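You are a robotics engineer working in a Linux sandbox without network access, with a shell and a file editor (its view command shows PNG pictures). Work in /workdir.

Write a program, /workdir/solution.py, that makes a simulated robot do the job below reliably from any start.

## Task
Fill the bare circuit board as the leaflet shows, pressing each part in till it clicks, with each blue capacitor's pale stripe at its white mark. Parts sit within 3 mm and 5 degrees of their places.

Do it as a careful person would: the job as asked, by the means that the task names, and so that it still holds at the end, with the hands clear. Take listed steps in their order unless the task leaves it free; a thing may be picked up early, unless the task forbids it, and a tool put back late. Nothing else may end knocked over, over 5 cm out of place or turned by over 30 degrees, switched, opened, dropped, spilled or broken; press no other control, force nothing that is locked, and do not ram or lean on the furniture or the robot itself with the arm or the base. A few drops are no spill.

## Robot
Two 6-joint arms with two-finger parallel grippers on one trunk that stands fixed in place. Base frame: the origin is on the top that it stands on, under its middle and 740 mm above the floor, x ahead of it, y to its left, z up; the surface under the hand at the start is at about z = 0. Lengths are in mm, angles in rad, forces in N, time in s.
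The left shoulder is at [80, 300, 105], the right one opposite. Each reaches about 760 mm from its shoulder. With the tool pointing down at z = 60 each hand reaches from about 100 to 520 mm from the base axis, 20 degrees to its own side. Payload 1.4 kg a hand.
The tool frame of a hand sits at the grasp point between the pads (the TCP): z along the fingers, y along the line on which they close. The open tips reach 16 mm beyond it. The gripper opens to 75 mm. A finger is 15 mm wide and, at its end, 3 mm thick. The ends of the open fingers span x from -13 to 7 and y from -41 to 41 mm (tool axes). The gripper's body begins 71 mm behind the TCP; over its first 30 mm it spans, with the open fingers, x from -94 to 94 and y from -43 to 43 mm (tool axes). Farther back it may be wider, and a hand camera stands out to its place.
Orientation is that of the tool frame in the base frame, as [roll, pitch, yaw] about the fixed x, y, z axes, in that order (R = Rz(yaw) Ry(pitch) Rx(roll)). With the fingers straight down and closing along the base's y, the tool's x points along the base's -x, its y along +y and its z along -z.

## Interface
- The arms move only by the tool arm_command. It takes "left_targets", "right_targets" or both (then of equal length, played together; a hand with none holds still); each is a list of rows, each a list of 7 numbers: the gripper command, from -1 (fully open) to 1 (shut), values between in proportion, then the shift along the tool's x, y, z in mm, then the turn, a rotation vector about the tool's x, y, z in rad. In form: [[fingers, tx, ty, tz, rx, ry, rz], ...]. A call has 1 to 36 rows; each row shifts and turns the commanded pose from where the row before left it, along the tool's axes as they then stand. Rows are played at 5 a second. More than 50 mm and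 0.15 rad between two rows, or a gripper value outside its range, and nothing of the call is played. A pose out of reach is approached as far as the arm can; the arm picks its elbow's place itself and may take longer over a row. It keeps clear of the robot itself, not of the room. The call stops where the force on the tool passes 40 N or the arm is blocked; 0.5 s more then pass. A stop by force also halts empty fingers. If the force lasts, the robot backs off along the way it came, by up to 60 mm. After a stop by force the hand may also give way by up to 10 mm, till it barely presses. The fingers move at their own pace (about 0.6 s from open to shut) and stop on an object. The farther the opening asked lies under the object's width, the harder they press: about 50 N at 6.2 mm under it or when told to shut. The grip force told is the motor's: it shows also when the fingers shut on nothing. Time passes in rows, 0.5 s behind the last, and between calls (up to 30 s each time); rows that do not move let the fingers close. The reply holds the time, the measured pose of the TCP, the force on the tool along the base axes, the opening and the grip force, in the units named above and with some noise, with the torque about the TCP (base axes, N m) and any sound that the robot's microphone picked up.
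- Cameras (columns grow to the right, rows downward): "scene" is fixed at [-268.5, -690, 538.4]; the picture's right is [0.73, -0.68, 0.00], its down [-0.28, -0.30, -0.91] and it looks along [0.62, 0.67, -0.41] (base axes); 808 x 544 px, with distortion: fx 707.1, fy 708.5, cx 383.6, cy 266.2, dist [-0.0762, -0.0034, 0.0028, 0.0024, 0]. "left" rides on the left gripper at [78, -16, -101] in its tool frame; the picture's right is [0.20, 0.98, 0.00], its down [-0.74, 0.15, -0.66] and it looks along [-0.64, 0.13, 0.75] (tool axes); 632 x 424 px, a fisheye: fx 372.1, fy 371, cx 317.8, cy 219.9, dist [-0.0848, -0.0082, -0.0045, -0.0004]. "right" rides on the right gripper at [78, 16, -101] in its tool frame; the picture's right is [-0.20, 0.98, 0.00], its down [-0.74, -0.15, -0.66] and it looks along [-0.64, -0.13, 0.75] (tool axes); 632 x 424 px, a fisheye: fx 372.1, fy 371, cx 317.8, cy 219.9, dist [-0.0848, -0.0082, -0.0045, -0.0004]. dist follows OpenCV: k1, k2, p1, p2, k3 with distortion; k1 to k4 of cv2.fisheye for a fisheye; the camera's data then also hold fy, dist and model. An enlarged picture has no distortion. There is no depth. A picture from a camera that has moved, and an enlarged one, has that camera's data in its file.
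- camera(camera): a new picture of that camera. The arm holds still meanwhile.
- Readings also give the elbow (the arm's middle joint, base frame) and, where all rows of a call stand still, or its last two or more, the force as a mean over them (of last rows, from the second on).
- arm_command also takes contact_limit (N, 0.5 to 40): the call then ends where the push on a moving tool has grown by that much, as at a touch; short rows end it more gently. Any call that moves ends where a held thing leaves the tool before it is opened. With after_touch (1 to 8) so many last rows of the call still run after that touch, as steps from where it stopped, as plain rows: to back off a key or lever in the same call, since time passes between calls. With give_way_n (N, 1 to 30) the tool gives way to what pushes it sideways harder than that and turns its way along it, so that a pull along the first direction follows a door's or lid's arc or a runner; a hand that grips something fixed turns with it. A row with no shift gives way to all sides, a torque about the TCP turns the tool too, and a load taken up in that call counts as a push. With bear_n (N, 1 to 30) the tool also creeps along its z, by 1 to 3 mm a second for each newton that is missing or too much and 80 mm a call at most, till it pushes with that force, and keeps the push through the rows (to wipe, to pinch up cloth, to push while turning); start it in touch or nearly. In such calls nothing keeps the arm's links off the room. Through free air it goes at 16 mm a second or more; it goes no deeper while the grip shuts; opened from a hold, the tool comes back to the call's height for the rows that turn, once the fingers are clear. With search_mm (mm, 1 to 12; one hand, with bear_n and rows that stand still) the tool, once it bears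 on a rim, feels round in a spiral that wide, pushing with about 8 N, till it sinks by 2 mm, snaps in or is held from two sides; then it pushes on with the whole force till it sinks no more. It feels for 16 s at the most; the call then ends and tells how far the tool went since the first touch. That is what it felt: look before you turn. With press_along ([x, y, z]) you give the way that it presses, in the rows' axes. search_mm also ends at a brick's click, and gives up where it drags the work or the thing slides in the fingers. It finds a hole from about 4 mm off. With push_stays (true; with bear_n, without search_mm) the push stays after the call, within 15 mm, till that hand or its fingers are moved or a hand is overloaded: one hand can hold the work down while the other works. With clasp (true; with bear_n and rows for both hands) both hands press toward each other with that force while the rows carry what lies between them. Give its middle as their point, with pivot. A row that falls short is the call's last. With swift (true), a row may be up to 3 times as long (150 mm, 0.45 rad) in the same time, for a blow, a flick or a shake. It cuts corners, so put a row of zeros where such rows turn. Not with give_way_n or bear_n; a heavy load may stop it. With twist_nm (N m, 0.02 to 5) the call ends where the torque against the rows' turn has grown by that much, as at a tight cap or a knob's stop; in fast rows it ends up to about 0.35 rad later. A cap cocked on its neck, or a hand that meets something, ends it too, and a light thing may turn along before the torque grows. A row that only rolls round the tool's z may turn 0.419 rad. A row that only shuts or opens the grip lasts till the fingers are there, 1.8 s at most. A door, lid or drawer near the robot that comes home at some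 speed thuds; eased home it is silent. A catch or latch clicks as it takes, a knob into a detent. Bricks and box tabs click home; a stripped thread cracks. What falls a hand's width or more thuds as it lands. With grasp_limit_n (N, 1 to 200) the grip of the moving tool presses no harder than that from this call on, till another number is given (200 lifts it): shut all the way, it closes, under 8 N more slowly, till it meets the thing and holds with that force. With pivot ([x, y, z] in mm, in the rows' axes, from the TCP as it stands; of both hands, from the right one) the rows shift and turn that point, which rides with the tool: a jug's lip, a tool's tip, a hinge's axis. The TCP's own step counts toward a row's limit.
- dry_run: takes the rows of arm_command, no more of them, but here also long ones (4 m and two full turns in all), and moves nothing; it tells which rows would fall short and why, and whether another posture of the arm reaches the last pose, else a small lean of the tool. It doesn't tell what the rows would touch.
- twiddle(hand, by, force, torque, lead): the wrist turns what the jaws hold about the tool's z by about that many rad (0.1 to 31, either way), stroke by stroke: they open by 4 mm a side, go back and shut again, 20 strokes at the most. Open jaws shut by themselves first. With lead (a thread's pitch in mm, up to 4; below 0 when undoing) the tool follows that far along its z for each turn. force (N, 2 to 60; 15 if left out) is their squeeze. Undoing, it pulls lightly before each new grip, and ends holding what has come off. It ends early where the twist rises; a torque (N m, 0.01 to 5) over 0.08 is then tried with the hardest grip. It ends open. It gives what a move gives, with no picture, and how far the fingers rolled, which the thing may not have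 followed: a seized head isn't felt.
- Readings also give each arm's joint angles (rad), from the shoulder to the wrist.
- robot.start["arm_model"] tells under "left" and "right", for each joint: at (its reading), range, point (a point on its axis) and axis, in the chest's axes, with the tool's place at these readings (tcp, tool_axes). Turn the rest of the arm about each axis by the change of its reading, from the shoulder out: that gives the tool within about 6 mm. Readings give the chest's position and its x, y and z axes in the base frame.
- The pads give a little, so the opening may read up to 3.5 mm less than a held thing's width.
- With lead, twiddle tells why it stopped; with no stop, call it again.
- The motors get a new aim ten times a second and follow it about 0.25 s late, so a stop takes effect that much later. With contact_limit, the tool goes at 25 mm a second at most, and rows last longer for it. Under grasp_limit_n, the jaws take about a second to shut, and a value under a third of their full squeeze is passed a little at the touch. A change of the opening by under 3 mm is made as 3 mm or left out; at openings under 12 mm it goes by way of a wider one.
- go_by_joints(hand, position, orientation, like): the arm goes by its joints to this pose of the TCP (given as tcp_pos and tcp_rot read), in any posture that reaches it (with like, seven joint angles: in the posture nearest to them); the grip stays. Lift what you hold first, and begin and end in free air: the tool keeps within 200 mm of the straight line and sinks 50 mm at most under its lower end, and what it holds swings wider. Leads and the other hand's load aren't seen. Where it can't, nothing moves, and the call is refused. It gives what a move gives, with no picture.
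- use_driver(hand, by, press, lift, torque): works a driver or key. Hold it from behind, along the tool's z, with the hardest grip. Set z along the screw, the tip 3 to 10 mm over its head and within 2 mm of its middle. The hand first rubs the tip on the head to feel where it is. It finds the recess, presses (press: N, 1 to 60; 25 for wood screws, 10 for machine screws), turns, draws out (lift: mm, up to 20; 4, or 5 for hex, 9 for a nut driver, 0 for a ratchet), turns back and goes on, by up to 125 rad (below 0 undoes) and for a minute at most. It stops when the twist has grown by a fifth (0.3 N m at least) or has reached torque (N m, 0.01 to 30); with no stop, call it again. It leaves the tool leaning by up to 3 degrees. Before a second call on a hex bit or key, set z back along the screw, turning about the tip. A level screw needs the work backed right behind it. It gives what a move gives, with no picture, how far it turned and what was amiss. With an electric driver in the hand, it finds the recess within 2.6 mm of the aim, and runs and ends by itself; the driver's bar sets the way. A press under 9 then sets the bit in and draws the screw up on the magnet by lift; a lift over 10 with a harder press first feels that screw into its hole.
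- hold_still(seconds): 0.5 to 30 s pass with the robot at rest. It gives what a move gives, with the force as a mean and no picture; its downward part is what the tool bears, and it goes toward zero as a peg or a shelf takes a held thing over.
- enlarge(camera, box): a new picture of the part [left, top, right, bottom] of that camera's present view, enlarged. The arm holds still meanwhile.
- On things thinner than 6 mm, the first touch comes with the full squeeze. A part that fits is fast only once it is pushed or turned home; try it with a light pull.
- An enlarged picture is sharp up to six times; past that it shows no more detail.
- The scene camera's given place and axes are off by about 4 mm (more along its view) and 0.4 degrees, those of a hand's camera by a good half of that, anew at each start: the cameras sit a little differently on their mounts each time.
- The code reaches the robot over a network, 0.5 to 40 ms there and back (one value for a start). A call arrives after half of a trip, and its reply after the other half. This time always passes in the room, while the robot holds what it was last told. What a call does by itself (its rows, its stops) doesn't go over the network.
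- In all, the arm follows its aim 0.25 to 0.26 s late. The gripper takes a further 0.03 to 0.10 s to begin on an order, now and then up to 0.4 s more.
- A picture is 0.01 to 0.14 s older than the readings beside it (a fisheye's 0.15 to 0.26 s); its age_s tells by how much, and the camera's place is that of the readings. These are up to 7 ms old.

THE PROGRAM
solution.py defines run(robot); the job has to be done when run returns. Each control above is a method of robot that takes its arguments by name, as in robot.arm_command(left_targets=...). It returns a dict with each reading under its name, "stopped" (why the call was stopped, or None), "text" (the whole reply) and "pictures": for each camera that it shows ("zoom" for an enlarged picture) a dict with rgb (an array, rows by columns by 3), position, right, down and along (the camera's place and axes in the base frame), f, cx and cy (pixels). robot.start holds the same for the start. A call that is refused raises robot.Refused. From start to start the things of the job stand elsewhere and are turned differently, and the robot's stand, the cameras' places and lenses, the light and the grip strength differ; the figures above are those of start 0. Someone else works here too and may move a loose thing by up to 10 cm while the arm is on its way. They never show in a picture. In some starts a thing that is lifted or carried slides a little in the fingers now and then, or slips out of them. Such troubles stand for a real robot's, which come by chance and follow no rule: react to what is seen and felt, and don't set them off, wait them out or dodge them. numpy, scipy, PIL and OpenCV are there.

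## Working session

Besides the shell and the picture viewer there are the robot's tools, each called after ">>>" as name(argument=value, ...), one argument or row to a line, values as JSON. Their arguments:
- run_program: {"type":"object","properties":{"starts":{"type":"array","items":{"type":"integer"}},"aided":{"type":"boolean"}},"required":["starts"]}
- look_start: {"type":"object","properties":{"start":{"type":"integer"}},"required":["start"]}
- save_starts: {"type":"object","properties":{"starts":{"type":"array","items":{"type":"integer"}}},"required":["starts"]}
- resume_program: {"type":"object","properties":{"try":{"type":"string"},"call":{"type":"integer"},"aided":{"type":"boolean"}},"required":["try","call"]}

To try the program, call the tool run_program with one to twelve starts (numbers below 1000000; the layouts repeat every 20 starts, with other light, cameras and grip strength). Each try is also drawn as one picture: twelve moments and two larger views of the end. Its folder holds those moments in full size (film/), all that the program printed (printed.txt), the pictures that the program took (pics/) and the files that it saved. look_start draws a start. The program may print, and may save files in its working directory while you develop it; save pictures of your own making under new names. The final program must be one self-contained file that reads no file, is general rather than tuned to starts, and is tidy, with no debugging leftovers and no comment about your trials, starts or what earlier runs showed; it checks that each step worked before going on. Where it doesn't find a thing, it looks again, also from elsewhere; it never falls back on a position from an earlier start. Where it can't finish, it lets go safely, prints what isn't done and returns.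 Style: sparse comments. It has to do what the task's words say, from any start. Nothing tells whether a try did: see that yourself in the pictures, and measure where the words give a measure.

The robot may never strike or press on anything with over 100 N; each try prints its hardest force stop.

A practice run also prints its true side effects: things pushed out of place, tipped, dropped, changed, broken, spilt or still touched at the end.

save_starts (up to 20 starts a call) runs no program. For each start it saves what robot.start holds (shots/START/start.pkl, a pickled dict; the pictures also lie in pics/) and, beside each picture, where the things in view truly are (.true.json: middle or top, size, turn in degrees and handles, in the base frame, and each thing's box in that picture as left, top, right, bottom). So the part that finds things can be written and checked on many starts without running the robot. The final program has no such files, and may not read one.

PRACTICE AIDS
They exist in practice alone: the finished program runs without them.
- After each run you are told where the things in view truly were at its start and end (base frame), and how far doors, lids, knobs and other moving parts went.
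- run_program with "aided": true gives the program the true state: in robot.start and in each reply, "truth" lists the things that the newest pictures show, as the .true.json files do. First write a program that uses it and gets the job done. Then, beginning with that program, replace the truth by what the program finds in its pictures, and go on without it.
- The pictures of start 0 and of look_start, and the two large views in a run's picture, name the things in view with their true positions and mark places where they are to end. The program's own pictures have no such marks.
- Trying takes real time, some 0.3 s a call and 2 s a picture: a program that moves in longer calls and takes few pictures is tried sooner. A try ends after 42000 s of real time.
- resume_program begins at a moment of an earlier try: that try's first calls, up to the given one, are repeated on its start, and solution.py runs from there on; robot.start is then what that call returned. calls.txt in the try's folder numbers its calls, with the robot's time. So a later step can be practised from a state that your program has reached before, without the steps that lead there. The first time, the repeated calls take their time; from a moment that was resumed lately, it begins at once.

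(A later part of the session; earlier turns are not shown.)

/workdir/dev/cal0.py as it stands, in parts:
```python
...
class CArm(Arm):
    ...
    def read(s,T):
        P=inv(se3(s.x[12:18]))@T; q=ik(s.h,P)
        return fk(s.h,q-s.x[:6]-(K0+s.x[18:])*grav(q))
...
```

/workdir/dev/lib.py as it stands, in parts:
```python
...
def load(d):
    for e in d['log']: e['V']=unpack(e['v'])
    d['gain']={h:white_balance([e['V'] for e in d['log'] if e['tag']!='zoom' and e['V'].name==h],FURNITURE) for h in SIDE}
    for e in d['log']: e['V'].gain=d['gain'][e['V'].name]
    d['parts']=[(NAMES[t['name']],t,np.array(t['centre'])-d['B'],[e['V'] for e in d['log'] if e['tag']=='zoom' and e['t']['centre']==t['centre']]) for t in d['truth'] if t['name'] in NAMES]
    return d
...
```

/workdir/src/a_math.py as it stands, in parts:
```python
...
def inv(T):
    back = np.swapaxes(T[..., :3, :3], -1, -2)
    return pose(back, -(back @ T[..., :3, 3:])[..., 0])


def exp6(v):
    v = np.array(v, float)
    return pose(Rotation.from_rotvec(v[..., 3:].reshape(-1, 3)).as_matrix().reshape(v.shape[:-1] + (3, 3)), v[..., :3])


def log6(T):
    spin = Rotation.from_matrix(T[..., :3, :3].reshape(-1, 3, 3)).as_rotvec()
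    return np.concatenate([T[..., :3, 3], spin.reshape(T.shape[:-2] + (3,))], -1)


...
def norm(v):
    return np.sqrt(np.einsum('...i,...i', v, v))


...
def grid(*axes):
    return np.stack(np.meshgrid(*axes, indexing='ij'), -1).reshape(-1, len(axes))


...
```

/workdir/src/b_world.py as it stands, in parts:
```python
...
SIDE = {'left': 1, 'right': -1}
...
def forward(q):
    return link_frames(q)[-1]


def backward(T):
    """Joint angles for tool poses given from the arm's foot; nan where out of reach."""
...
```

```bash
cd /workdir && cat src/i_hands.py src/j_job.py dev/run.py dev/e10.py dev/mk.sh dev/v.py
```

```text
# ---------------------------------------------------------------- handling a part

DETOUR = 2 * (STICTION + BACKLASH) + .005
PRESSES = (8, 15, 21, 27, 33)


def sureness(T, lengths, angle):
    """Information on a pose, from its spreads along the axes of T."""
    out = np.eye(6) / angle ** 2
    out[:3, :3] = T[:3, :3] / np.square(lengths) @ T[:3, :3].T
    return out


def feet(kind):
    """The points of a part that have to find their places on the board."""
    return np.array([(0, y, 5.) for y in (-15, 15)]) if kind is FUSE else np.c_[kind.pins, np.full(len(kind.pins), -PIN)]


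def squared_up(kind, goal, T):
    """Of the poses that fill the same place as the goal, the nearest to T."""
    if kind is not FUSE:
        return goal
    roll = (inv(goal) @ T)[:3, :3]
    return goal @ about(kind.middle, [0, 0, 0, 0, np.arctan2(roll[X, Z] - roll[Z, X], roll[X, X] + roll[Z, Z]), 0])


class Hands(Planner):
    def zoom(self, arm, part, T, margin=12.):
        return arm.look(apply(T, part.kind.middle), part.kind.body.radius + margin)

    def track(self, part, T, views, spread, held=False):
        """The part's fit in these views, from where it should be; None if it isn't there."""
        kind, scene = part.kind, self.things(part)
        clues = [Clues(view, scene, apply(T, kind.middle)) for view in views]
        fit = Fit(kind, T, clues, scene, False, prior=(T, spread))
        if fit.edges < .6:
            starts = evolve(kind, clues, np.repeat(T[None], 16, 0), [(16, 0, 7, 8, 4, .15), (5, 1, 6, 10, 1, .08)])
            wider = [Fit(kind, start, clues, scene, False, prior=(T, spread / 9)) for start in starts[:2]]
            fit = max([fit, *wider], key=lambda other: other.merit + 8 * (other is fit))
        return fit if (fit.edges > .3 if held else fit.quality > .4) else None

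    def way_out(self, arm, T, length=STAND_OFF):
        """Joint positions along the roomiest of some straight ways from a tool pose into free air."""
        scene = self.obstacles(arm)
        paths = [arm.away(T, length * unit(up * UP - (1 - up) * T[:3, Z])) for up in (1, .5, 0)]
        paths = [np.array(path) for path in paths if len(path) > 1]
        return max(paths, key=lambda path: (arm.gap(path[1:], scene, 5) + 3).sum(), default=np.zeros((0, 6)))

    def withdraw(self, arm):
        path = self.way_out(arm, arm.tool)
        if len(path):
            arm.follow(path[1:])

    def come_down(self, arm, T):
        path = self.way_out(arm, T)
        if not len(path):
            raise Setback(f'the {arm.name} arm has no way down')
        arm.travel(path[-1], self.obstacles(arm))
        arm.follow(path[-2::-1])

    def let_go(self, arm, wider=5.):
        arm.load = None
        arm.set_opening(max(arm.width + 1 + wider, 12))

    def lose(self, part, where):
        self.loose = [other for other in self.loose if other is not part]
        self.last_seen = apply(where, part.kind.middle)
        for arm in self.arms:
            arm.load = None if arm.load is part else arm.load
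        raise Setback(f'the {part.kind.name} is not where it was')

    def spread_fingers(self, part, grip):
        """The opening, and the shift along it, that leave each finger the most room between the part and other things."""
        gaps, tool, best = np.arange(.5, 6.1, .5), part.T @ grip.G, []
        for side in (1, -1):
            points = apply(tool, (FINGER_POINTS + np.multiply.outer(grip.width / 2 + gaps, [[0, 1, 0]])) * (1, side, 1))
            room = clearance(self.things(part), points + 2 * UP, 0, 2.5)
            best.append(gaps[np.argmax(np.minimum(gaps, room) + .05 * gaps)])
        return min(grip.width + sum(best), OPEN), (best[0] - best[1]) / 2

    def close_on(self, arm, part, T, grip, aside=0.):
        """From the stand-off, bring the open fingers round the part at pose T and shut them."""
        goal = T @ grip.G @ shift(y=aside)
        clear = min(TIP + 3 - apply(inv(grip.G), part.kind.bulk.corners)[:, Z].min(), STAND_OFF)
        for back in (clear, 0):
            arm.glide(goal @ shift(z=-back))
            miss = arm.settle(goal @ shift(z=-back), 10 * UP)
        if miss < 2.5:
            arm.set_opening(0)
        if miss >= 2.5 or abs(arm.width + 1 - grip.width) > 2.5:
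            arm.set_opening(max(arm.width + 4, grip.width + 6))
            arm.glide(goal @ shift(z=-STAND_OFF))
            raise Setback(f'the {arm.name} hand did not get hold of the {part.kind.name}')

    def note_grip(self, arm, part, T):
        part.grip = inv(arm.tool) @ T
        part.hold.G = inv(part.grip)[None]

    def take_on(self, arm, part, grip):
        self.loose = [other for other in self.loose if other is not part]
        arm.load, arm.other.load, part.hold = part, None, grip[None]
        part.hold.cost = np.zeros(1)
        self.note_grip(arm, part, arm.tool @ inv(grip.G))

    def check_grip(self, arm):
        """See how the part sits in the fingers."""
        part = arm.load
        view = self.zoom(arm, part, arm.tool @ part.grip)
        T = arm.tool @ part.grip
        fit = self.track(part, T, [view], sureness(arm.tool, (1.2, .6, 1.2), .05), True)
        if fit:
            self.note_grip(arm, part, fit.each[0])
        return fit

    def pick(self, arm, part, grip):
        self.park(arm.other)
        arm.opening, aside = self.spread_fingers(part, grip)
        arm.travel(arm.joints_for(part.T @ grip.G @ shift(y=aside, z=-STAND_OFF)), self.obstacles(arm))
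        fit = self.track(part, part.T, [self.zoom(arm, part, part.T)], sureness(np.eye(4), (2.5, 2.5, 1), .06))
        if not fit or not same_pose(part.kind, fit.each[0], part.T, 9, .2 if fit.edges > .5 else .08):
            self.lose(part, part.T)
        self.close_on(arm, part, fit.each[0], grip, aside)
        self.take_on(arm, part, grip)
        self.withdraw(arm)
        self.check_grip(arm)

    def hand_over(self, part, leg):
        giver, taker, grip = leg.giver, leg.taker, leg.second
        self.park(taker)
        giver.travel(giver.joints_for(leg.meeting @ inv(part.grip)), self.obstacles(giver))
        taker.opening, before = min(grip.width + 8, OPEN), part.grip
        taker.travel(taker.joints_for(giver.tool @ part.grip @ grip.G @ shift(z=-STAND_OFF)), self.obstacles(taker))
        views = [self.zoom(arm, part, giver.tool @ part.grip, 16) for arm in (taker, giver)]
        views[0].sureness = np.linalg.inv(np.linalg.inv(views[0].sureness) + np.diag(np.repeat([1.5, .008], 3) ** 2))
        fit = self.track(part, giver.tool @ part.grip, views, sureness(giver.tool, (1.2, .6, 1.2), .05), True)
        if not fit:
            raise Setback(f'the {part.kind.name} was not seen in the {giver.name} hand')
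        self.note_grip(giver, part, fit.each[1])
        if not same_pose(part.kind, before, part.grip, 2, .12):
            raise Setback(f'the {part.kind.name} has shifted in the fingers')
        self.close_on(taker, part, fit.each[0], grip)
        self.let_go(giver, 8)
        self.take_on(taker, part, grip)
        giver.glide(giver.tool @ shift(z=-STAND_OFF - 6))
        self.check_grip(taker)
        self.park(giver)

    def put_down(self, arm, part, goal):
        self.park(arm.other)
        T = goal @ inv(part.grip)
        self.come_down(arm, shift(z=5) @ T)
        arm.settle(shift(z=5) @ T, within=1.5)
        arm.glide(shift(z=-1.5) @ T)
        part.T = arm.tool @ part.grip
        part.T[Z, 3] = goal[Z, 3]
        self.loose.append(part)
        self.let_go(arm, 8)
        self.withdraw(arm)
        fit = self.track(part, part.T, [self.zoom(arm, part, part.T)], sureness(np.eye(4), (2.5, 2.5, .5), .08))
        if not fit or unlikely(part.kind, fit.T, self.things(part)) > 1:
            self.lose(part, part.T)
        part.T = resting(part.kind, fit.T, self.things(part))

    def watch(self, arm, part, goal):
        """Bring the other arm's camera to where it sees the part over its place, from across the holder's view."""
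        kind, watcher = part.kind, arm.other
        centre = apply(goal, kind.middle / 2) + 6 * UP
        qs, cameras = watcher.outlooks(centre, (170, 350), (14, 55), 24000)
        eyes, own = cameras[:, :3, 3], unit((arm.tool @ arm.lens())[:3, 3] - centre)
        cost = 2.5 * (unit(eyes - centre) @ own) ** 2 + norm(eyes - centre) / 400
        order = np.argsort(cost)[:4000]
        order = order[watcher.gap(qs[order], self.obstacles(watcher), 18) >= 18][:400:3]
        scene = self.things() + arm.bodies()
        outline_ = apply(shift(z=PIN) @ goal, np.concatenate([kind.points[::len(kind.points) // 25], *[feet(kind)] * 3]))
        around = circle(kind.size[:2].max() / 2 + 8, BOARD_TOP + 1, *goal[:2, 3], 16)
        cost = [cost[i] - 3 * in_sight(scene, eyes[i], outline_).mean() - in_sight(scene, eyes[i], around).mean() for i in order]
        return self.visit(watcher, qs[order[np.argsort(cost)]], 18) is not None

    def gauge(self, arm, part, goal, fixes):
        """Where the held part is over the board; fixes keeps what each camera's pose had to be corrected by."""
        views = []
        for each, fix in fixes.items():
            view = each.look(apply(inv(fix) @ goal, part.kind.middle / 2) + 5 * UP, part.kind.body.radius + 26)
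            told, view.T = view.T, fix @ view.T
            if not self.anchor(view, (3, 3, 2, 1.2, .8, .6)):
                view.sureness = view.sureness / 9
            fixes[each] = view.T @ inv(told)
            views.append(view)
        fit = self.track(part, fixes[arm] @ arm.tool @ part.grip, views, sureness(arm.tool, (1.2, .8, 1.2), .05), True)
        if not fit:
            raise Setback(f'the {part.kind.name} was not seen over its place')
        self.note_grip(arm, part, inv(fixes[arm]) @ fit.each[0])
        return fit.T

    def peck(self, arm, aim):
        """Rise, and come down on the aim with every joint turning the same way each time."""
        lift = arm.joints_for(shift(z=9) @ arm.tool_at(aim)) - aim
        if not np.isfinite(lift).all():
            raise Setback(f'the {arm.name} arm cannot go that way')
        top = aim + np.where(lift < -.003, -1, 1) * np.maximum(np.abs(lift), DETOUR)
        rise = [arm.aim + share * lift for share in (.6, 1)] * int((arm.tool_at(arm.aim) - arm.tool_at(aim))[Z, 3] < 3)
        arm.play(rise + [top, top] + [aim + share * lift for share in (1, 1, .8, .6, .45, .3, .18, .08, 0, 0)])

    def press(self, arm, point):
        """Push straight down, harder and harder, till the part clicks; then take the load off."""
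        start, trim, clicked = arm.q, np.zeros(6), False
        push = pressing(start, point)
        try:
            for force in PRESSES:
                aim = start + force * push + trim
                text = arm.play([*np.linspace(arm.aim, aim, 6)[1:], aim])
                clicked = 'snap' in text or 'click' in text
                if clicked:
                    break
                trim[3:] += .7 * (start - arm.q)[3:]
        finally:
            arm.play([*np.linspace(arm.aim, arm.q + 2 * push, 8)[1:], arm.q])
        return clicked

    def insert(self, arm, part, leg):
        kind, goal = part.kind, leg.goal
        self.park(arm.other)
        self.come_down(arm, shift(z=PIN + 9) @ goal @ inv(part.grip))
        fixes = {}
        for each in [arm, arm.other][:1 + self.watch(arm, part, goal)]:
            view = self.sight(each, unsure=True)
            fixes[each] = view.T @ inv(each.tool @ each.lens())
        aim, before = arm.joints_for(inv(fixes[arm]) @ shift(z=PIN + 2) @ goal @ inv(part.grip)), part.grip
        for attempt in range(12):
            self.peck(arm, aim)
            T = self.gauge(arm, part, goal, fixes)
            if not same_pose(kind, before, part.grip, 3, .15):
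                raise Setback(f'the {kind.name} has shifted in the fingers')
            goal = squared_up(kind, goal, T)
            miss = apply(T, feet(kind)) - apply(goal, feet(kind))
            self.report(attempt, miss, T, goal)
            height, aside = miss[:, Z].mean(), norm(miss[:, :2]).max()
            if attempt and angle_between(T, goal) < .06 and aside < 1.2 and (height < PIN - 1.2 or kind is FUSE and aside < .7):
                break
            motion = shift(z=PIN - 4 if not attempt or height > PIN + 1 else height) @ goal @ inv(T)
            aim = aim + (arm.joints_for(motion @ arm.tool) - arm.q) * (1 if attempt < 2 else .7)
        else:
            raise Setback(f'the {kind.name} did not find its holes')
        clicked = self.press(arm, apply(part.grip, feet(kind).mean(0)))
        T = self.gauge(arm, part, goal, fixes)
        self.report(clicked, apply(T, feet(kind)) - apply(goal, feet(kind)), T, goal)
        if not clicked:
            raise Setback(f'the {kind.name} did not click')
        part.T, part.place = goal, leg.place
        self.seated.append(part)
        self.let_go(arm)
        self.park(arm.other)
        self.withdraw(arm)


# ---------------------------------------------------------------- the job

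class Job(Hands):
    def __init__(self, robot):
        super().__init__(robot)
        self.last_seen, self.skipped, self.setbacks = None, [], 0

    def begin(self):
        for arm in self.arms:
            arm.follow([arm.q - (0, .15, .05, 0, 0, 0)])
            arm.opening = 0
        for arm in self.arms:
            self.park(arm)
        self.survey()

    def open_places(self):
        return [place for place in LEAFLET if not any(part.place is place for part in self.seated)]

    def find(self, kind):
        """Look for a missing part, first near where one was last seen."""
        for radius in [130, 260] * (self.last_seen is not None) + [np.inf]:
            area = SEARCH_AREA[self.within_reach(SEARCH_AREA)]
            area, views = area[norm(area - (0 if self.last_seen is None else self.last_seen)) < radius], []
            for arm in self.arms:
                mine = area[area[:, Y] * arm.side > -30]
                if len(mine):
                    self.park(arm.other)
                    arm.opening = 0
                    views += self.scan(arm, mine)
            self.search(views, area)
            if any(part.kind is kind for part in self.loose):
                return
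        raise Setback(f'no {kind.name} was found')

    def step(self, places):
        """Do the next move towards filling one of these places, which are all for one kind of part."""
        kind = places[0][0]
        held = [arm.load for arm in self.arms if arm.load]
        parts = held or [part for part in self.loose if part.kind is kind]
        if not parts:
            return self.find(kind)
        for ease in (0, .7, 1.4)[bool(held):]:
            leg, part = self.plan(parts, places, ease)
            if leg:
                break
        else:
            raise Setback(f'there is no way to handle the {kind.name}')
        if not held:
            self.pick(leg.giver, part, leg.first)
        elif leg.taker:
            self.hand_over(part, leg)
        elif leg.place:
            self.insert(leg.giver, part, leg)
        else:
            self.put_down(leg.giver, part, leg.goal)

    def recover(self):
        for arm in self.arms:
            if arm.load and arm.width < arm.load.hold.width[0] - 5:
                self.last_seen, arm.load = arm.tool[:3, 3] * (1, 1, 0), None
        for arm in sorted(self.arms, key=lambda arm: arm.load is not None):
            if arm.gap(arm.q[None], self.obstacles(arm))[0] < 10:
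                self.withdraw(arm)

    def work(self):
        while places := [place for place in self.open_places() if place not in self.skipped]:
            places, done = [place for place in places if place[0] is places[0][0]], len(self.seated)
            try:
                self.step(places)
            except Setback as setback:
                print(setback)
                self.setbacks += 1
                self.recover()
            if len(self.seated) > done:
                self.setbacks = 0
            elif self.setbacks > 3:
                return

import sys,pickle,time,io,os,traceback,re
SEEN=set(); MOVES=[]
LOG=[]; CALLS=[0]; T00=[0]
def pack(v): return dict(new=1,jpg=cv2.imencode('.png',v.rgb)[1],T=v.T,focus=v.focus,middle=v.middle,bend=v.bend,sureness=v.sureness,name=v.name,gain=v.gain,riding=[T for b,T in v.riding],standing=[T for b,T in v.standing])
def shared():
    S={'ROOM':ROOM,'RAILS':RAILS}
    for k in KINDS: S['k'+k.name]=k
    for i,p in enumerate(LEAFLET): S[f'p{i}']=p
    return S
def dump_job(job):
    S={id(v):k for k,v in shared().items()}; S[id(job.robot)]='robot'
    class P(pickle.Pickler):
        def persistent_id(s,o): return S.get(id(o)) or (('cls',o.__name__) if isinstance(o,type) and globals().get(o.__name__) is o and o.__name__!='Rotation' else None)
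    f=io.BytesIO(); P(f).dump(job); return f.getvalue()
def load_job(data,robot):
    S=dict(shared(),robot=robot)
    class U(pickle.Unpickler):
        def persistent_load(s,k): return globals()[k[1]] if isinstance(k,tuple) else S[k]
    return U(io.BytesIO(data)).load()
class Counted:
    def __init__(s,r): s.r=r; s.start=r.start; s.Refused=r.Refused; s.t=0
    def __getattr__(s,n):
        def f(**k):
            CALLS[0]+=1; o=getattr(s.r,n)(**k); s.t=o.get('time_s',s.t)
            if n=='arm_command':
                h='left' if 'left_targets' in k else 'right'
                odd=[l for l in o['text'].split('\n') if not l.startswith(('time_s','left_','right_','chest'))and l.strip()]
                odd=[l for l in odd if re.sub(r'[-\d.]+','',l) not in SEEN or 'heard' in l or 'short' in l]; SEEN.update(re.sub(r'[-\d.]+','',l) for l in odd)
                if odd or o['stopped']: say('   !',h,o['stopped'],odd)
            return o
        return f
def say(*a): OUT.write(' '.join(str(x) for x in (CALLS[0],)+a)+'\n'); OUT.flush()
def wrap(cls,name,before=None,after=None):
    f=getattr(cls,name)
    def g(self,*a,**k):
        if before: before(self,*a,**k)
        o=f(self,*a,**k)
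        if after: after(o,self,*a,**k)
        return o
    setattr(cls,name,g)
def instrument():
    def tracked(fit,job,part,T,views,spread,held=False):
        LOG.append(dict(tag='track',call=CALLS[0],kind=part.kind.name,T=T,spread=spread,views=[pack(v) for v in views],fit=fit and dict(vars(fit),kind=None),scene=[(p.kind.name,p.T) for p in job.loose+job.seated if p is not part]))
        c=apply(T,part.kind.middle)
        if fit: say('   fit',f'#{len(LOG)-1} e{fit.edges:.2f} c{fit.colour:.2f}',*[twist_at(c,e@inv(T))*np.repeat([1,57.3],3) for e in fit.each])
        else: say('   fit',f'#{len(LOG)-1} NONE')
    wrap(Hands,'track',after=tracked)
    def inspected(o,job,point,kinds,radius,without=None):
        fit,views=o; LOG.append(dict(tag='inspect',call=CALLS[0],point=point,kinds=[k.name for k in kinds],fit=fit and dict(vars(fit),kind=fit.kind.name),views=[pack(v) for v in views],scene=[(p.kind.name,p.T) for p in job.loose+job.seated]))
        say(' inspect',f'#{len(LOG)-1}',point,fit and f'{fit.kind.name} q{fit.quality:.2f} lead{fit.lead:.0f} n{len(views)}')
    wrap(Cell,'inspect',after=inspected)
    Hands.report=lambda job,a,miss,T,goal: say('  peck',a,miss.tolist().__repr__() if 0 else ' '.join(str(m) for m in miss),log6(T@inv(goal))[3:]*57.3)
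    def planned(o,job,parts,places,ease=0):
        leg,p=o; say('plan',parts[0].kind.name,ease,leg and f"{leg.giver.name[0]}{leg.taker.name[0] if leg.taker else ''}{'' if leg.place else '>put'} {leg.cost:.1f}",f'{time.process_time()-T00[0]:.0f}s')
    wrap(Planner,'plan',lambda *a,**k:T00.__setitem__(0,time.process_time()),planned)
    for n in('pick','hand_over','put_down','insert','find','recover'): wrap(Job,n,lambda job,*a,n=n:say(' '+n,f't={job.robot.t:.0f}'))
    N=[0]
    def sighted(view,job,arm,point=None,radius=None,unsure=False):
        if unsure:
            LOG.append(dict(tag='sight',call=CALLS[0],views=[pack(view)],fit=None,q=view.q,scene=[(p.kind.name,p.T) for p in job.loose+job.seated]))
            c=view.eye+150*view.T[:3,2]; say('   sight',f'#{len(LOG)-1}',arm.name,twist_at(c,view.T@inv(OLD[0]))*np.repeat([1,57.3],3),twist_at(c,view.T@inv(arm.tool@arm.lens()))[:3])
    OLD=[0]; wrap(Arm,'look',None,lambda v,*a:OLD.__setitem__(0,v.T)); wrap(Cell,'sight',after=sighted)
    def moved(text,arm,qs,**k):
        MOVES.append((CALLS[0],arm.name,np.array(qs),arm.motors,arm.force,sys._getframe(2).f_code.co_name))
        if MOVES[-1][-1]=='press': say('   press',(arm.q-arm.aim)*1e3,arm.force,(arm.tool@arm.load.grip)[:3,3])
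        elif np.abs(arm.q-arm.aim).max()>.03: say('   OFF',arm.name,(arm.q-arm.aim)*1e3)
    wrap(Arm,'play',after=moved)
    wrap(Arm,'settle',lambda arm,T,point=np.zeros(3),**k:N.__setitem__(0,(CALLS[0],norm(apply(arm.tool,point)-apply(T,point)))),lambda o,arm,*a,**k:say('   settle',f'{N[0][1]:.1f}->{o:.1f} in {CALLS[0]-N[0][0]}'))
    wrap(Arm,'set_opening',None,lambda o,arm,w,**k:say('   width',arm.name,f'{w:.1f} {arm.width:.1f}'))
    wrap(Job,'step',lambda job,places:CK.__setitem__(CALLS[0],dump_job(job)))
    init=Setback.__init__
    def told(s,*a): say('SETBACK',*a); Exception.__init__(s,*a)
    Setback.__init__=told
CK={}
def run(robot):
    global OUT
    np.set_printoptions(precision=1,suppress=True,linewidth=200); cv2.setNumThreads(1)
    OUT=open('trace.txt','w'); instrument(); robot=Counted(robot); job=None
    try:
        if RESUME:
            CALLS[0]=RESUME[1]; job=load_job(pickle.load(open(f'/workdir/runs/{RESUME[0]}/ck.pkl','rb'))[RESUME[1]],robot); job.setbacks=0
        else:
            job=Job(robot); job.begin()
        if LIMIT:
            step=Job.step; n0=len(job.seated)
            def limited(self,places):
                if len(self.seated)>=n0+LIMIT: raise KeyboardInterrupt
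                step(self,places)
            Job.step=limited
        job.work(); job.finish() if hasattr(job,'finish') else 0
    except KeyboardInterrupt: pass
    except Exception: say(traceback.format_exc()); print(traceback.format_exc()[-600:])
    finally:
        if job: CK[CALLS[0]]=dump_job(job)
        pickle.dump(CK,open('ck.pkl','wb')); pickle.dump(LOG,open('log.pkl','wb')); pickle.dump(MOVES,open('moves.pkl','wb'))
    print(len(job.seated),'seated',CALLS[0],'calls',round(time.process_time()),'s cpu')

def experiment(job):
    arm=[a for a in job.arms if a.load][0]; part=arm.load; D={}
    job.park(arm.other)
    for name,place in (('far',(-46,78)),('near',(-46,-150))):
        T=arm.tool_at(arm.q); T=shift(*place,92)@turn(Z,np.pi/2)@FLIP
        if slack(arm.joints_for(T))<.1: T=T@turn(Z,np.pi)
        q0=arm.joints_for(T); arm.travel(arm.joints_for(shift(z=15)@T),job.obstacles(arm))
        at=lambda x=0,y=0,z=0: arm.joints_for(shift(x,y,z)@T)
        def go(tag,qs): arm.play(qs); D.setdefault(name+' '+tag,[]).append((qs[-1],arm.motors,arm.tool_at(arm.motors)[:3,3]-arm.tool_at(qs[-1])[:3,3],arm.tool_at(qs[-1])[:3,3]-T[:3,3]))
        for z in list(range(15,-1,-1))+list(range(0,16))+list(range(15,-1,-1)): go('stair',[at(z=z)]*2)
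        for tag,down in (('now',(1,1,.8,.6,.45,.3,.18,.08,0,0)),('fast',(1,1,0,0,0)),('mid',(1,1,.66,.33,0,0,0)),('slow',(1,1,*np.linspace(1,0,20),0))):
            for k in range(10):
                d=RANDOM.normal(0,1,2)*(k>3); aim=at(*d); lift=at(*d,12)-aim
                top=aim+np.where(lift<-.003,-1,1)*np.maximum(np.abs(lift),DETOUR)
                go(tag,[arm.aim+lift*.6,arm.aim+lift,top,top,top]+[aim+s*lift for s in down])
        for k in range(10):
            d=RANDOM.normal(0,1,2)*(k>3); aim=at(*d); lift=at(*d,12)-aim
            top=aim+np.where(lift<-.003,-1,1)*np.maximum(np.abs(lift),2*DETOUR)
            go('diag',[(arm.aim+top)/2,top,top,top]+[aim+s*(top-aim) for s in (.8,.6,.4,.2,0,0,0)])
        for k in range(4): go('wait',[aim]*10)
    pickle.dump(D,open('exp.pkl','wb')); raise KeyboardInterrupt
Job.work=experiment
#!/bin/bash
# mk.sh LIMIT [try call]
cd /workdir
if [ -n "$2" ]; then R="('$2',$3)"; else R=None; fi
printf "\nLIMIT=$1; RESUME=$R\n" > dev/_cfg.py
./build.sh dev/run.py dev/_cfg.py $EXTRA
# v.py run idx... : draw logged fits
exec(open('/workdir/dev/lib.py').read())
def unp(p): return unpack(dict(p,rgb=cv2.imdecode(p['jpg'],1)))
def getlog(r): return pickle.load(open(glob.glob(f'/workdir/runs/{r}*')[0]+'/log.pkl','rb'))
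def views_of(e):
    V=[unp(p) for p in e['views']]
    for v,p in zip(V,e['views']): v.gain=p['gain']
    return V
def scene_of(e): return FURNITURE+[(BY[k].body,T) for k,T in e['scene']]
if __name__=='__main__':
    L=getlog(sys.argv[1]); ims=[]
    for n in sys.argv[2:]:
        e=L[int(n)]; f=e['fit']
        for k,v in enumerate(views_of(e)):
            sc=scene_of(e); im=draw(v,[(BOARD,np.eye(4)),(PALLET,np.eye(4)),(BLOCKS,np.eye(4))],sc,col=(255,255,0))
            if e['tag']=='track': im=draw(v,[(BY[e['kind']].body,f['each'][k] if f else e['T'])],sc,img=im,col=(255,0,255) if f else (255,0,0))
            elif f: im=draw(v,[(BY[f['kind']].body,f['each'][k])],sc,img=im)
            ims.append(label(im,f"#{n} {v.name}"))
    sheet(ims,min(len(ims),3 if len(ims)!=4 else 2),size=632 if len(ims)<7 else 480)
```

```bash
cd /workdir && ls runs/024_start0 runs/023_start3; head -c 1500 runs/024_start0/calls.txt; echo; tail -c 1500 runs/024_start0/calls.txt; cat dev/lib.py
```

```text
runs/023_start3:
calls.txt
ck.pkl
film
film.png
log.pkl
moves.pkl
pics
printed.txt
solution.py
trace.txt

runs/024_start0:
calls.txt
ck.pkl
exp.pkl
film
film.png
log.pkl
moves.pkl
printed.txt
solution.py
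trace.txt
1 1.6 s arm_command
2 3.1 s arm_command
3 5.3 s arm_command
4 7.4 s arm_command
5 10.8 s arm_command
6 10.8 s camera
7 13.4 s arm_command
8 13.5 s camera
9 16.8 s arm_command
10 16.9 s camera
11 23.6 s arm_command
12 23.6 s camera
13 26.0 s arm_command
14 26.0 s camera
15 33.8 s arm_command
16 33.8 s camera
17 37.4 s arm_command
18 37.4 s camera
19 41.0 s arm_command
20 41.0 s camera
21 44.4 s arm_command
22 44.5 s camera
23 52.3 s arm_command
24 54.2 s arm_command
25 54.3 s camera
26 62.1 s arm_command
27 62.1 s camera
28 69.5 s arm_command
29 69.6 s camera
30 71.4 s arm_command
31 71.4 s camera
32 77.0 s arm_command
33 77.0 s camera
34 80.5 s arm_command
35 80.5 s camera
36 86.3 s arm_command
37 86.3 s camera
38 92.9 s arm_command
39 93.0 s camera
40 100.8 s arm_command
41 100.8 s camera
42 103.2 s arm_command
43 103.2 s camera
44 108.3 s arm_command
45 113.0 s arm_command
46 113.1 s camera
47 115.6 s arm_command
48 115.7 s camera
49 122.8 s arm_command
50 122.9 s camera
51 125.5 s arm_command
52 125.5 s camera
53 128.6 s arm_command
54 128.7 s camera
55 134.2 s arm_command
56 134.3 s camera
57 137.2 s arm_command
58 137.2 s camera
59 140.2 s arm_command
60 140.2 s camera
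61 144.1 s arm_command
62 144.1 s camera
63 152.1 s arm_command
64 154.1 s arm_command
65 154.1 s camera
66 156.1 s arm_command
67 156.1 s camera
68 163.8 s arm_command
69 163.8 s camera
70 169.4 s arm_command
71 169.4 s camera
72 176.4 s arm_command
73 176.5 s camera
74 179.1 s arm_command
75 179.1 s came
 s arm_command
474 961.1 s arm_command
475 962.0 s arm_command
476 963.0 s arm_command
477 964.0 s arm_command
478 964.9 s arm_command
479 965.9 s arm_command
480 969.4 s arm_command
481 972.9 s arm_command
482 976.5 s arm_command
483 980.0 s arm_command
484 983.6 s arm_command
485 987.1 s arm_command
486 990.7 s arm_command
487 994.2 s arm_command
488 997.8 s arm_command
489 1001.4 s arm_command
490 1003.9 s arm_command
491 1006.4 s arm_command
492 1009.0 s arm_command
493 1011.5 s arm_command
494 1014.1 s arm_command
495 1016.6 s arm_command
496 1019.2 s arm_command
497 1021.7 s arm_command
498 1024.3 s arm_command
499 1026.8 s arm_command
500 1029.8 s arm_command
501 1032.7 s arm_command
502 1035.7 s arm_command
503 1038.6 s arm_command
504 1041.6 s arm_command
505 1044.5 s arm_command
506 1047.5 s arm_command
507 1050.4 s arm_command
508 1053.3 s arm_command
509 1056.3 s arm_command
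510 1062.4 s arm_command
511 1068.6 s arm_command
512 1074.7 s arm_command
513 1080.9 s arm_command
514 1087.0 s arm_command
515 1093.2 s arm_command
516 1099.3 s arm_command
517 1105.5 s arm_command
518 1111.6 s arm_command
519 1117.8 s arm_command
520 1120.5 s arm_command
521 1123.3 s arm_command
522 1126.0 s arm_command
523 1128.8 s arm_command
524 1131.5 s arm_command
525 1134.2 s arm_command
526 1137.0 s arm_command
527 1139.8 s arm_command
528 1142.5 s arm_command
529 1145.2 s arm_command
530 1147.8 s arm_command
531 1150.3 s arm_command
532 1152.9 s arm_command
533 1155.4 s arm_command
import glob,pickle,time,sys,os,json
exec(''.join(open(f).read() for f in sorted(glob.glob('/workdir/src/*.py'))))
np.set_printoptions(precision=2,suppress=True,linewidth=170)
def draw(view,items,scene=(),k=1,img=None,col=(255,0,255)):
    im=cv2.resize(view.rgb,None,fx=k,fy=k,interpolation=cv2.INTER_CUBIC) if img is None else img
    for body,T in items:
        p,al,ac,ln,br=shown_edges(view,body,T,list(scene))
        if not len(p): continue
        a=(view.project(p-al*ln[:,None]*.22)+.5)*k-.5; b=(view.project(p+al*ln[:,None]*.22)+.5)*k-.5
        for u,v in zip(a,b): cv2.line(im,tuple(np.int32(u*16)),tuple(np.int32(v*16)),col,1,cv2.LINE_AA,4)
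    return im
def sheet(ims,cols,path='/workdir/a.png',size=None):
    if size: ims=[cv2.resize(i,None,fx=size/max(i.shape[:2]),fy=size/max(i.shape[:2]),interpolation=cv2.INTER_AREA) for i in ims]
    H=max(i.shape[0] for i in ims); W=max(i.shape[1] for i in ims); out=np.zeros((H*-(-len(ims)//cols),W*cols,3),np.uint8)
    for n,i in enumerate(ims): out[n//cols*H:n//cols*H+i.shape[0],n%cols*W:n%cols*W+i.shape[1]]=i
    cv2.imwrite(path,out[...,::-1])
def label(im,s):
    im=np.ascontiguousarray(im); cv2.putText(im,s,(5,22),0,.7,(0,0,0),4); cv2.putText(im,s,(5,22),0,.7,(255,255,0),1); return im
MOUNT0={'left':exp6([78.22,-16.54,-100.32,-.5991,-.4891,1.3027]),'right':exp6([78.15,16.23,-100.26,-.5132,-.6329,1.6892])}
def old_view(d,e):
    B=d['B'].copy(); B[2,3]=0; v=e['v']; h=v['h']
    V=View(dict(rgb=v['rgb'],f=v['f'],fy=v['fy'],cx=v['cx'],cy=v['cy'],model=v['model'],dist=v['d']),inv(B)@v['T'])
    tool=V.T@inv(shift(*d['x'][h][6:9])@MOUNT0[h]@exp6([0,0,0,*d['x'][h][9:12]]))
    tool=inv(V.T)@tool; V.riding=[(FINGERS[s],tool@shift(y=s*v['w']/2)) for s in(1,-1)]+[(palm(MOUNT0[h])[0],tool)]
    return V
def unpack(p):
    V=View(dict(rgb=p['rgb'],f=p['focus'][0],fy=p['focus'][1],cx=p['middle'][0],cy=p['middle'][1],model='fisheye' if p['bend'] is not None else None,dist=p['bend']),p['T'])
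    V.middle=p['middle']+(0 if p['bend'] is not None or 'new' in p else np.array([.6,1.5])*p['focus']/372/1.1); V.sureness=p['sureness']; V.name=p['name']; other='left' if V.name=='right' else 'right'
    V.riding=list(zip([FINGERS[1],FINGERS[-1],RAILS],p['riding'])); V.standing=list(zip(LINKS[:2]+LINKS+[FINGERS[1],FINGERS[-1],PALM[other]],p['standing']))
    return V
PALM={h:palm(MOUNT0[h])[0] for h in SIDE}
NAMES={'cartridge fuse':FUSE,'white header':WHITE,'red header':RED,'film capacitor':FILM,'power relay':RELAY,'cement resistor':RESISTOR,'finned rectifier':RECTIFIER,'ring choke':CHOKE,'electrolytic capacitor':CAPACITOR}
def datasets():
    for f in sorted(glob.glob('/workdir/runs/01[78]_start*/log.pkl')+glob.glob('/workdir/runs/0*_start*/survey.pkl')):
        d=pickle.load(open(f,'rb')); d['id']=f.split('/')[-2].split('start')[1]; yield d
def load(d):
    for e in d['log']: e['V']=unpack(e['v'])
    d['gain']={h:white_balance([e['V'] for e in d['log'] if e['tag']!='zoom' and e['V'].name==h],FURNITURE) for h in SIDE}
    for e in d['log']: e['V'].gain=d['gain'][e['V'].name]
    d['parts']=[(NAMES[t['name']],t,np.array(t['centre'])-d['B'],[e['V'] for e in d['log'] if e['tag']=='zoom' and e['t']['centre']==t['centre']]) for t in d['truth'] if t['name'] in NAMES]
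    return d
BY={k.name:k for k in KINDS}
class FakeRobot:
    def __init__(s,n=0): s.start=pickle.load(open(f'/workdir/shots/{n}/start.pkl','rb'))
def restore(f,n=0):
    d=pickle.load(open(f,'rb')); c=Cell(FakeRobot(n))
    for a in c.arms: vars(a).update(d['arms'][a.name]); a.q=a.aim=a.home; a.opening=a.width=0; a.palm,a.palm_balls=palm(a.mount)
    c.loose=[Part(BY[k],resting(BY[k],T,FURNITURE)) for k,T,q in d['loose']]; c.surveyed=True
    d['B']=np.array([t for t in d['truth'] if t['name']=='bare board'][0]['centre'][:2]+[0])
    return c,d
def checkpoint(run,call=None):
    src=open('/workdir/dev/run.py').read(); exec(src[src.index('def shared'):src.index('class Counted')],globals()); import io as _io; globals()['io']=_io
    CK=pickle.load(open(glob.glob(f'/workdir/runs/{run}*')[0]+'/ck.pkl','rb'))
    return list(CK) if call is None else load_job(CK[call],FakeRobot(0))
```

```bash
cd /workdir && cat > dev/drift.py <<'EOF'
exec(open('/workdir/dev/lib.py').read())
import matplotlib; matplotlib.use('Agg'); import matplotlib.pyplot as plt
M=pickle.load(open('runs/024_start0/moves.pkl','rb'))
print(len(M),set(m[1] for m in M))
name=M[-1][1]; M=[m for m in M if m[1]==name]
def sim(f):
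    aim=M[0][2][-1]; C=forward(aim); out=[]
    for m in M[1:]:
        P=forward(np.array([aim,*m[2]])); rows=log6(inv(P[:-1])@P[1:]); aim=m[2][-1]
        for r in rows: C=C@exp6(f(r))
        out.append(m[3]-backward(C))
    return np.array(out)*1e3
H={'exact':lambda r:r}
for a in (1,2,3):
  for b in (2,3,4): H[f'round{a},{b}']=lambda r,a=a,b=b:np.r_[np.round(r[:3],a),np.round(r[3:],b)]
for t in (1e-4,3e-4,1e-3,2e-3,3e-3): H[f'dropR{t}']=lambda r,t=t:np.r_[r[:3],r[3:]*(norm(r[3:])>t)]
for t in (.05,.1,.3,.5): H[f'dropT{t}']=lambda r,t=t:np.r_[r[:3]*(norm(r[:3])>t),r[3:]]
for k,f in H.items():
    o=sim(f); print(k,np.sqrt(np.nanmean(o**2,0)))
o=sim(H['exact']); plt.figure(figsize=(14,6)); plt.plot([m[0] for m in M[1:]],o); plt.legend(list('123456')); plt.grid(); plt.savefig('a.png')
EOF
python dev/drift.py
```

```text
Traceback (most recent call last):
  File "/workdir/dev/drift.py", line 2, in <module>
    import matplotlib; matplotlib.use('Agg'); import matplotlib.pyplot as plt
    ^^^^^^^^^^^^^^^^^
ModuleNotFoundError: No module named 'matplotlib'
```

```bash
cd /workdir && sed -i '/matplotlib/d;$d' dev/drift.py && cat >> dev/drift.py <<'EOF'
o=sim(H['exact'])
for m,r in list(zip(M[1:],o))[::8]: print(m[0],len(m[2]),m[5],r.round(0))
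EOF
python dev/drift.py
```

```text
206 {'right'}
exact [14.72  8.51 31.96 24.86  5.17 13.84]
round1,2 [14.03 20.87 35.84 79.57 35.73 77.41]
round1,3 [ 7.11  8.63 11.11  7.15 10.78  6.65]
round1,4 [ 3.61  7.91 11.45  6.03  4.75  3.58]
round2,2 [ 19.64  28.16  67.83 104.16  34.24  89.36]
round2,3 [18.91  9.35 35.71 28.   11.58 18.48]
round2,4 [14.8   8.59 33.   25.42  5.22 14.43]
round3,2 [ 19.64  27.55  66.12 103.14  34.22  89.47]
round3,3 [19.04  9.24 34.11 27.01 11.59 18.62]
round3,4 [14.94  8.43 31.41 24.41  5.22 14.55]
dropR0.0001 [14.65  8.52 32.   24.89  5.11 13.77]
dropR0.0003 [14.65  8.52 32.   24.89  5.11 13.77]
dropR0.001 [14.86  8.52 31.96 24.85  5.36 13.98]
dropR0.002 [15.57  8.52 31.85 24.68  6.3  14.68]
dropR0.003 [15.57  8.52 31.85 24.68  6.3  14.68]
dropT0.05 [14.72  8.51 31.96 24.86  5.17 13.84]
dropT0.1 [14.72  8.51 31.96 24.86  5.17 13.84]
dropT0.3 [14.72  8.51 31.96 24.86  5.17 13.84]
dropT0.5 [14.72  8.51 31.96 24.86  5.17 13.84]
329 2 go [ 3. -8. 15. -9. -7. -3.]
337 2 go [ 2. -4. 14. -3. -6. -3.]
345 2 go [ 1. -1.  7. -2. -7. -0.]
353 2 go [  1.  -4.  21. -15.  -6.   0.]
361 2 go [ 1. -9. 14. -9. -7.  0.]
369 2 go [ 1. -4.  9. -3. -7.  0.]
377 15 go [  0.  -3.  21. -13.   1.  -0.]
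385 15 go [ 6. -8. 18. -9.  0. -0.]
393 10 go [  9.  -7.  28. -13.  -0.  -3.]
401 12 go [ 8. -0. 17. -5. -4. -3.]
409 28 go [ 8.  6. -9.  6.  0. -0.]
417 11 go [  6.  24. -52.  36.   1.   3.]
425 11 go [ 14.  28. -57.  36.  -5.  -7.]
433 2 go [ 17.   1. -27.  27.  -5. -20.]
441 2 go [ 17.  -1. -27.  26.  -7. -20.]
449 2 go [ 19.  -4. -22.  24.  -8. -21.]
457 2 go [ 19.  -0. -13.  14.  -7. -22.]
465 2 go [ 17.   1. -16.  16.  -7. -18.]
473 2 go [ 17.  -1. -27.  26.  -7. -20.]
481 15 go [ 19.  -2. -26.  24.  -4. -19.]
489 15 go [ 11.  -0. -27.  23.  -0.  -7.]
497 10 go [ 16.  -4. -26.  22.  -4. -16.]
505 12 go [ 16.  -4. -29.  30.  -1. -13.]
513 28 go [ 21.   5. -47.  39.  -3. -19.]
521 11 go [ 29.  10. -69.  50.  -2. -21.]
529 11 go [ 23.   7. -75.  59.   5. -15.]
```

```bash
cd /workdir && cat > dev/drift.py <<'EOF'
exec(open('/workdir/dev/lib.py').read())
for run in ('024_start0','023_start0','023_start3'):
  M0=pickle.load(open(f'runs/{run}/moves.pkl','rb'))
  for name in SIDE:
    M=[m for m in M0 if m[1]==name]
    if len(M)<5: continue
    def sim(f):
        aim=M[0][2][-1]; C=forward(aim); out=[]
        for m in M[1:]:
            P=forward(np.array([aim,*m[2]])); rows=log6(inv(P[:-1])@P[1:]); aim=m[2][-1]
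            for r in rows: C=C@exp6(f(r))
            out.append(m[3]-backward(C))
        return np.array(out)*1e3
    keep=np.array([m[5]!='press' for m in M[1:]])
    print(run,name,len(M))
    for a,b in ((9,9),(1,3),(1,4),(1,5),(1,9)):
        o=sim(lambda r:np.r_[np.round(r[:3],a),np.round(r[3:],b)])[keep]; print(' ',a,b,np.sqrt(np.nanmean(o**2,0)).round(1),np.nanmean(o[-len(o)//3:],0).round(1))
    if run=='024_start0':
        o=sim(lambda r:np.r_[np.round(r[:3],1),np.round(r[3:],4)])
        for m,r in list(zip(M[1:],o))[::8]: print(m[0],len(m[2]),m[5],r.round(0))
EOF
python dev/drift.py
```

```text
024_start0 right 206
  9 9 [14.7  8.5 32.  24.9  5.2 13.8] [ 20.1   0.2 -38.4  32.5  -3.  -18.4]
  1 3 [ 7.1  8.6 11.1  7.2 10.8  6.7] [  9.  -10.7   0.8   4.  -12.5  -8.6]
  1 4 [ 3.6  7.9 11.4  6.   4.7  3.6] [  3.  -11.1   6.3  -1.1  -1.9  -2.2]
  1 5 [ 3.2  7.2 11.2  5.9  4.5  3.2] [  2.1 -10.    5.5  -0.7  -0.6  -0.4]
  1 9 [ 3.5  7.4 11.   5.8  4.7  3.4] [  2.7 -10.2   5.2  -0.3  -1.7  -1.1]
329 2 go [ 3. -8. 15. -9. -7. -3.]
337 2 go [ 3. -4. 14. -3. -6. -3.]
345 2 go [ 2. -0.  6. -2. -7. -2.]
353 2 go [  1.  -4.  21. -14.  -6.  -0.]
361 2 go [ 1. -9. 14. -9. -7.  0.]
369 2 go [ 2. -4.  9. -3. -7. -0.]
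377 15 go [  1.  -3.  20. -13.   1.  -1.]
385 15 go [ 2. -6. 13. -6.  1.  4.]
393 10 go [  4.  -4.  23. -10.  -0.   2.]
401 12 go [ 2.  1. 15. -6. -4.  2.]
409 28 go [ 3. -1. 13. -8.  0.  5.]
417 11 go [ 4. -0. 14. -6.  1.  5.]
425 11 go [ 8.  6.  5. -4. -5. -2.]
433 2 go [ 3. -5.  4.  2. -4. -6.]
441 2 go [ 1. -7.  3.  1. -5. -4.]
449 2 go [ 2. -9.  8. -1. -7. -5.]
457 2 go [  4.  -6.  17. -11.  -6.  -7.]
465 2 go [ 2. -5. 15. -9. -6. -4.]
473 2 go [ 1. -7.  3.  1. -5. -4.]
481 15 go [ 3. -7.  3. -1. -2. -4.]
489 15 go [-1. -6.  3. -1.  1.  4.]
497 10 go [  2. -11.   4.  -2.  -3.  -3.]
505 12 go [  2. -11.   3.   4.  -0.  -0.]
513 28 go [ 2. -9.  4.  2. -1. -1.]
521 11 go [  4. -16.  10.  -4.  -1.   2.]
529 11 go [  1. -15.   5.   1.   6.   5.]
023_start0 left 112
  9 9 [5.5 6.8 7.1 7.1 5.5 7. ] [-1.2  0.6  1.   0.   2.   0.7]
  1 3 [ 7.   8.3  9.  10.6  8.1  9.5] [ 3.1 -6.6  7.8  7.7 -1.9  3. ]
  1 4 [4.3 6.7 6.3 6.4 5.2 5.6] [-0.2 -0.9  0.9  3.2  0.6 -1.3]
  1 5 [4.4 6.5 6.5 6.6 5.3 5.4] [-0.2 -2.1  1.9  3.3  1.5 -0.8]
  1 9 [4.4 6.6 6.5 6.6 5.3 5.4] [-0.1 -2.1  2.   3.3  1.5 -1. ]
023_start0 right 145
  9 9 [ 3.9  6.8 10.3  7.7  5.8  4.7] [ 3.9 -5.5 11.1 -2.7 -4.4  0.5]
  1 3 [ 5.2 15.8 13.  11.7  9.9  8.3] [ -3.2  19.7 -16.3  11.4   7.1  -5.8]
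  1 4 [3.8 6.  7.3 7.2 5.4 4.6] [ 3.8 -1.2  3.   0.3 -2.8  0.4]
  1 5 [3.7 5.8 7.2 7.4 5.7 4.8] [ 3.2  1.   2.1 -0.5 -3.8  0.8]
  1 9 [3.7 5.8 7.2 7.4 5.7 4.8] [ 3.2  1.   2.1 -0.5 -3.7  0.8]
023_start3 left 252
  9 9 [11.8 19.9 33.7 23.   4.8  9.5] [ 17.3  31.6 -52.2  26.5   0.8 -13.4]
  1 3 [ 9.1 11.6 19.2 20.3 12.7 12.1] [  1.7   4.2 -10.9  11.1  16.2   0.3]
  1 4 [ 4.3  6.4 11.  16.9  5.   4.8] [ 4.8 -2.7 -5.  13.1  1.7  0.3]
  1 5 [ 4.3  6.4 10.6 16.6  4.9  4.7] [ 4.6 -3.3 -3.8 12.1  2.  -0.5]
  1 9 [ 4.2  6.3 10.8 17.   4.9  4.7] [ 4.6 -2.6 -5.  13.2  1.9 -0.7]
023_start3 right 136
  9 9 [77.  22.9 68.3  9.4  7.6 80.9] [22.2 -4.8 20.7 -2.8 -2.  21.5]
  1 3 [77.2 24.6 70.2 14.9 11.  81.4] [ 27.8 -18.1  40.7 -11.1  -0.2   3.1]
  1 4 [77.7 22.8 67.7  8.7  7.9 80.5] [28.7 -2.3 14.3 -0.1 -4.3 18. ]
  1 5 [77.6 22.8 67.7  8.6  8.  80.4] [27.6 -2.4 14.7 -0.3 -4.2 16.6]
  1 9 [77.6 22.8 67.7  8.6  8.  80.4] [27.7 -2.4 14.7 -0.2 -4.3 16.6]
```

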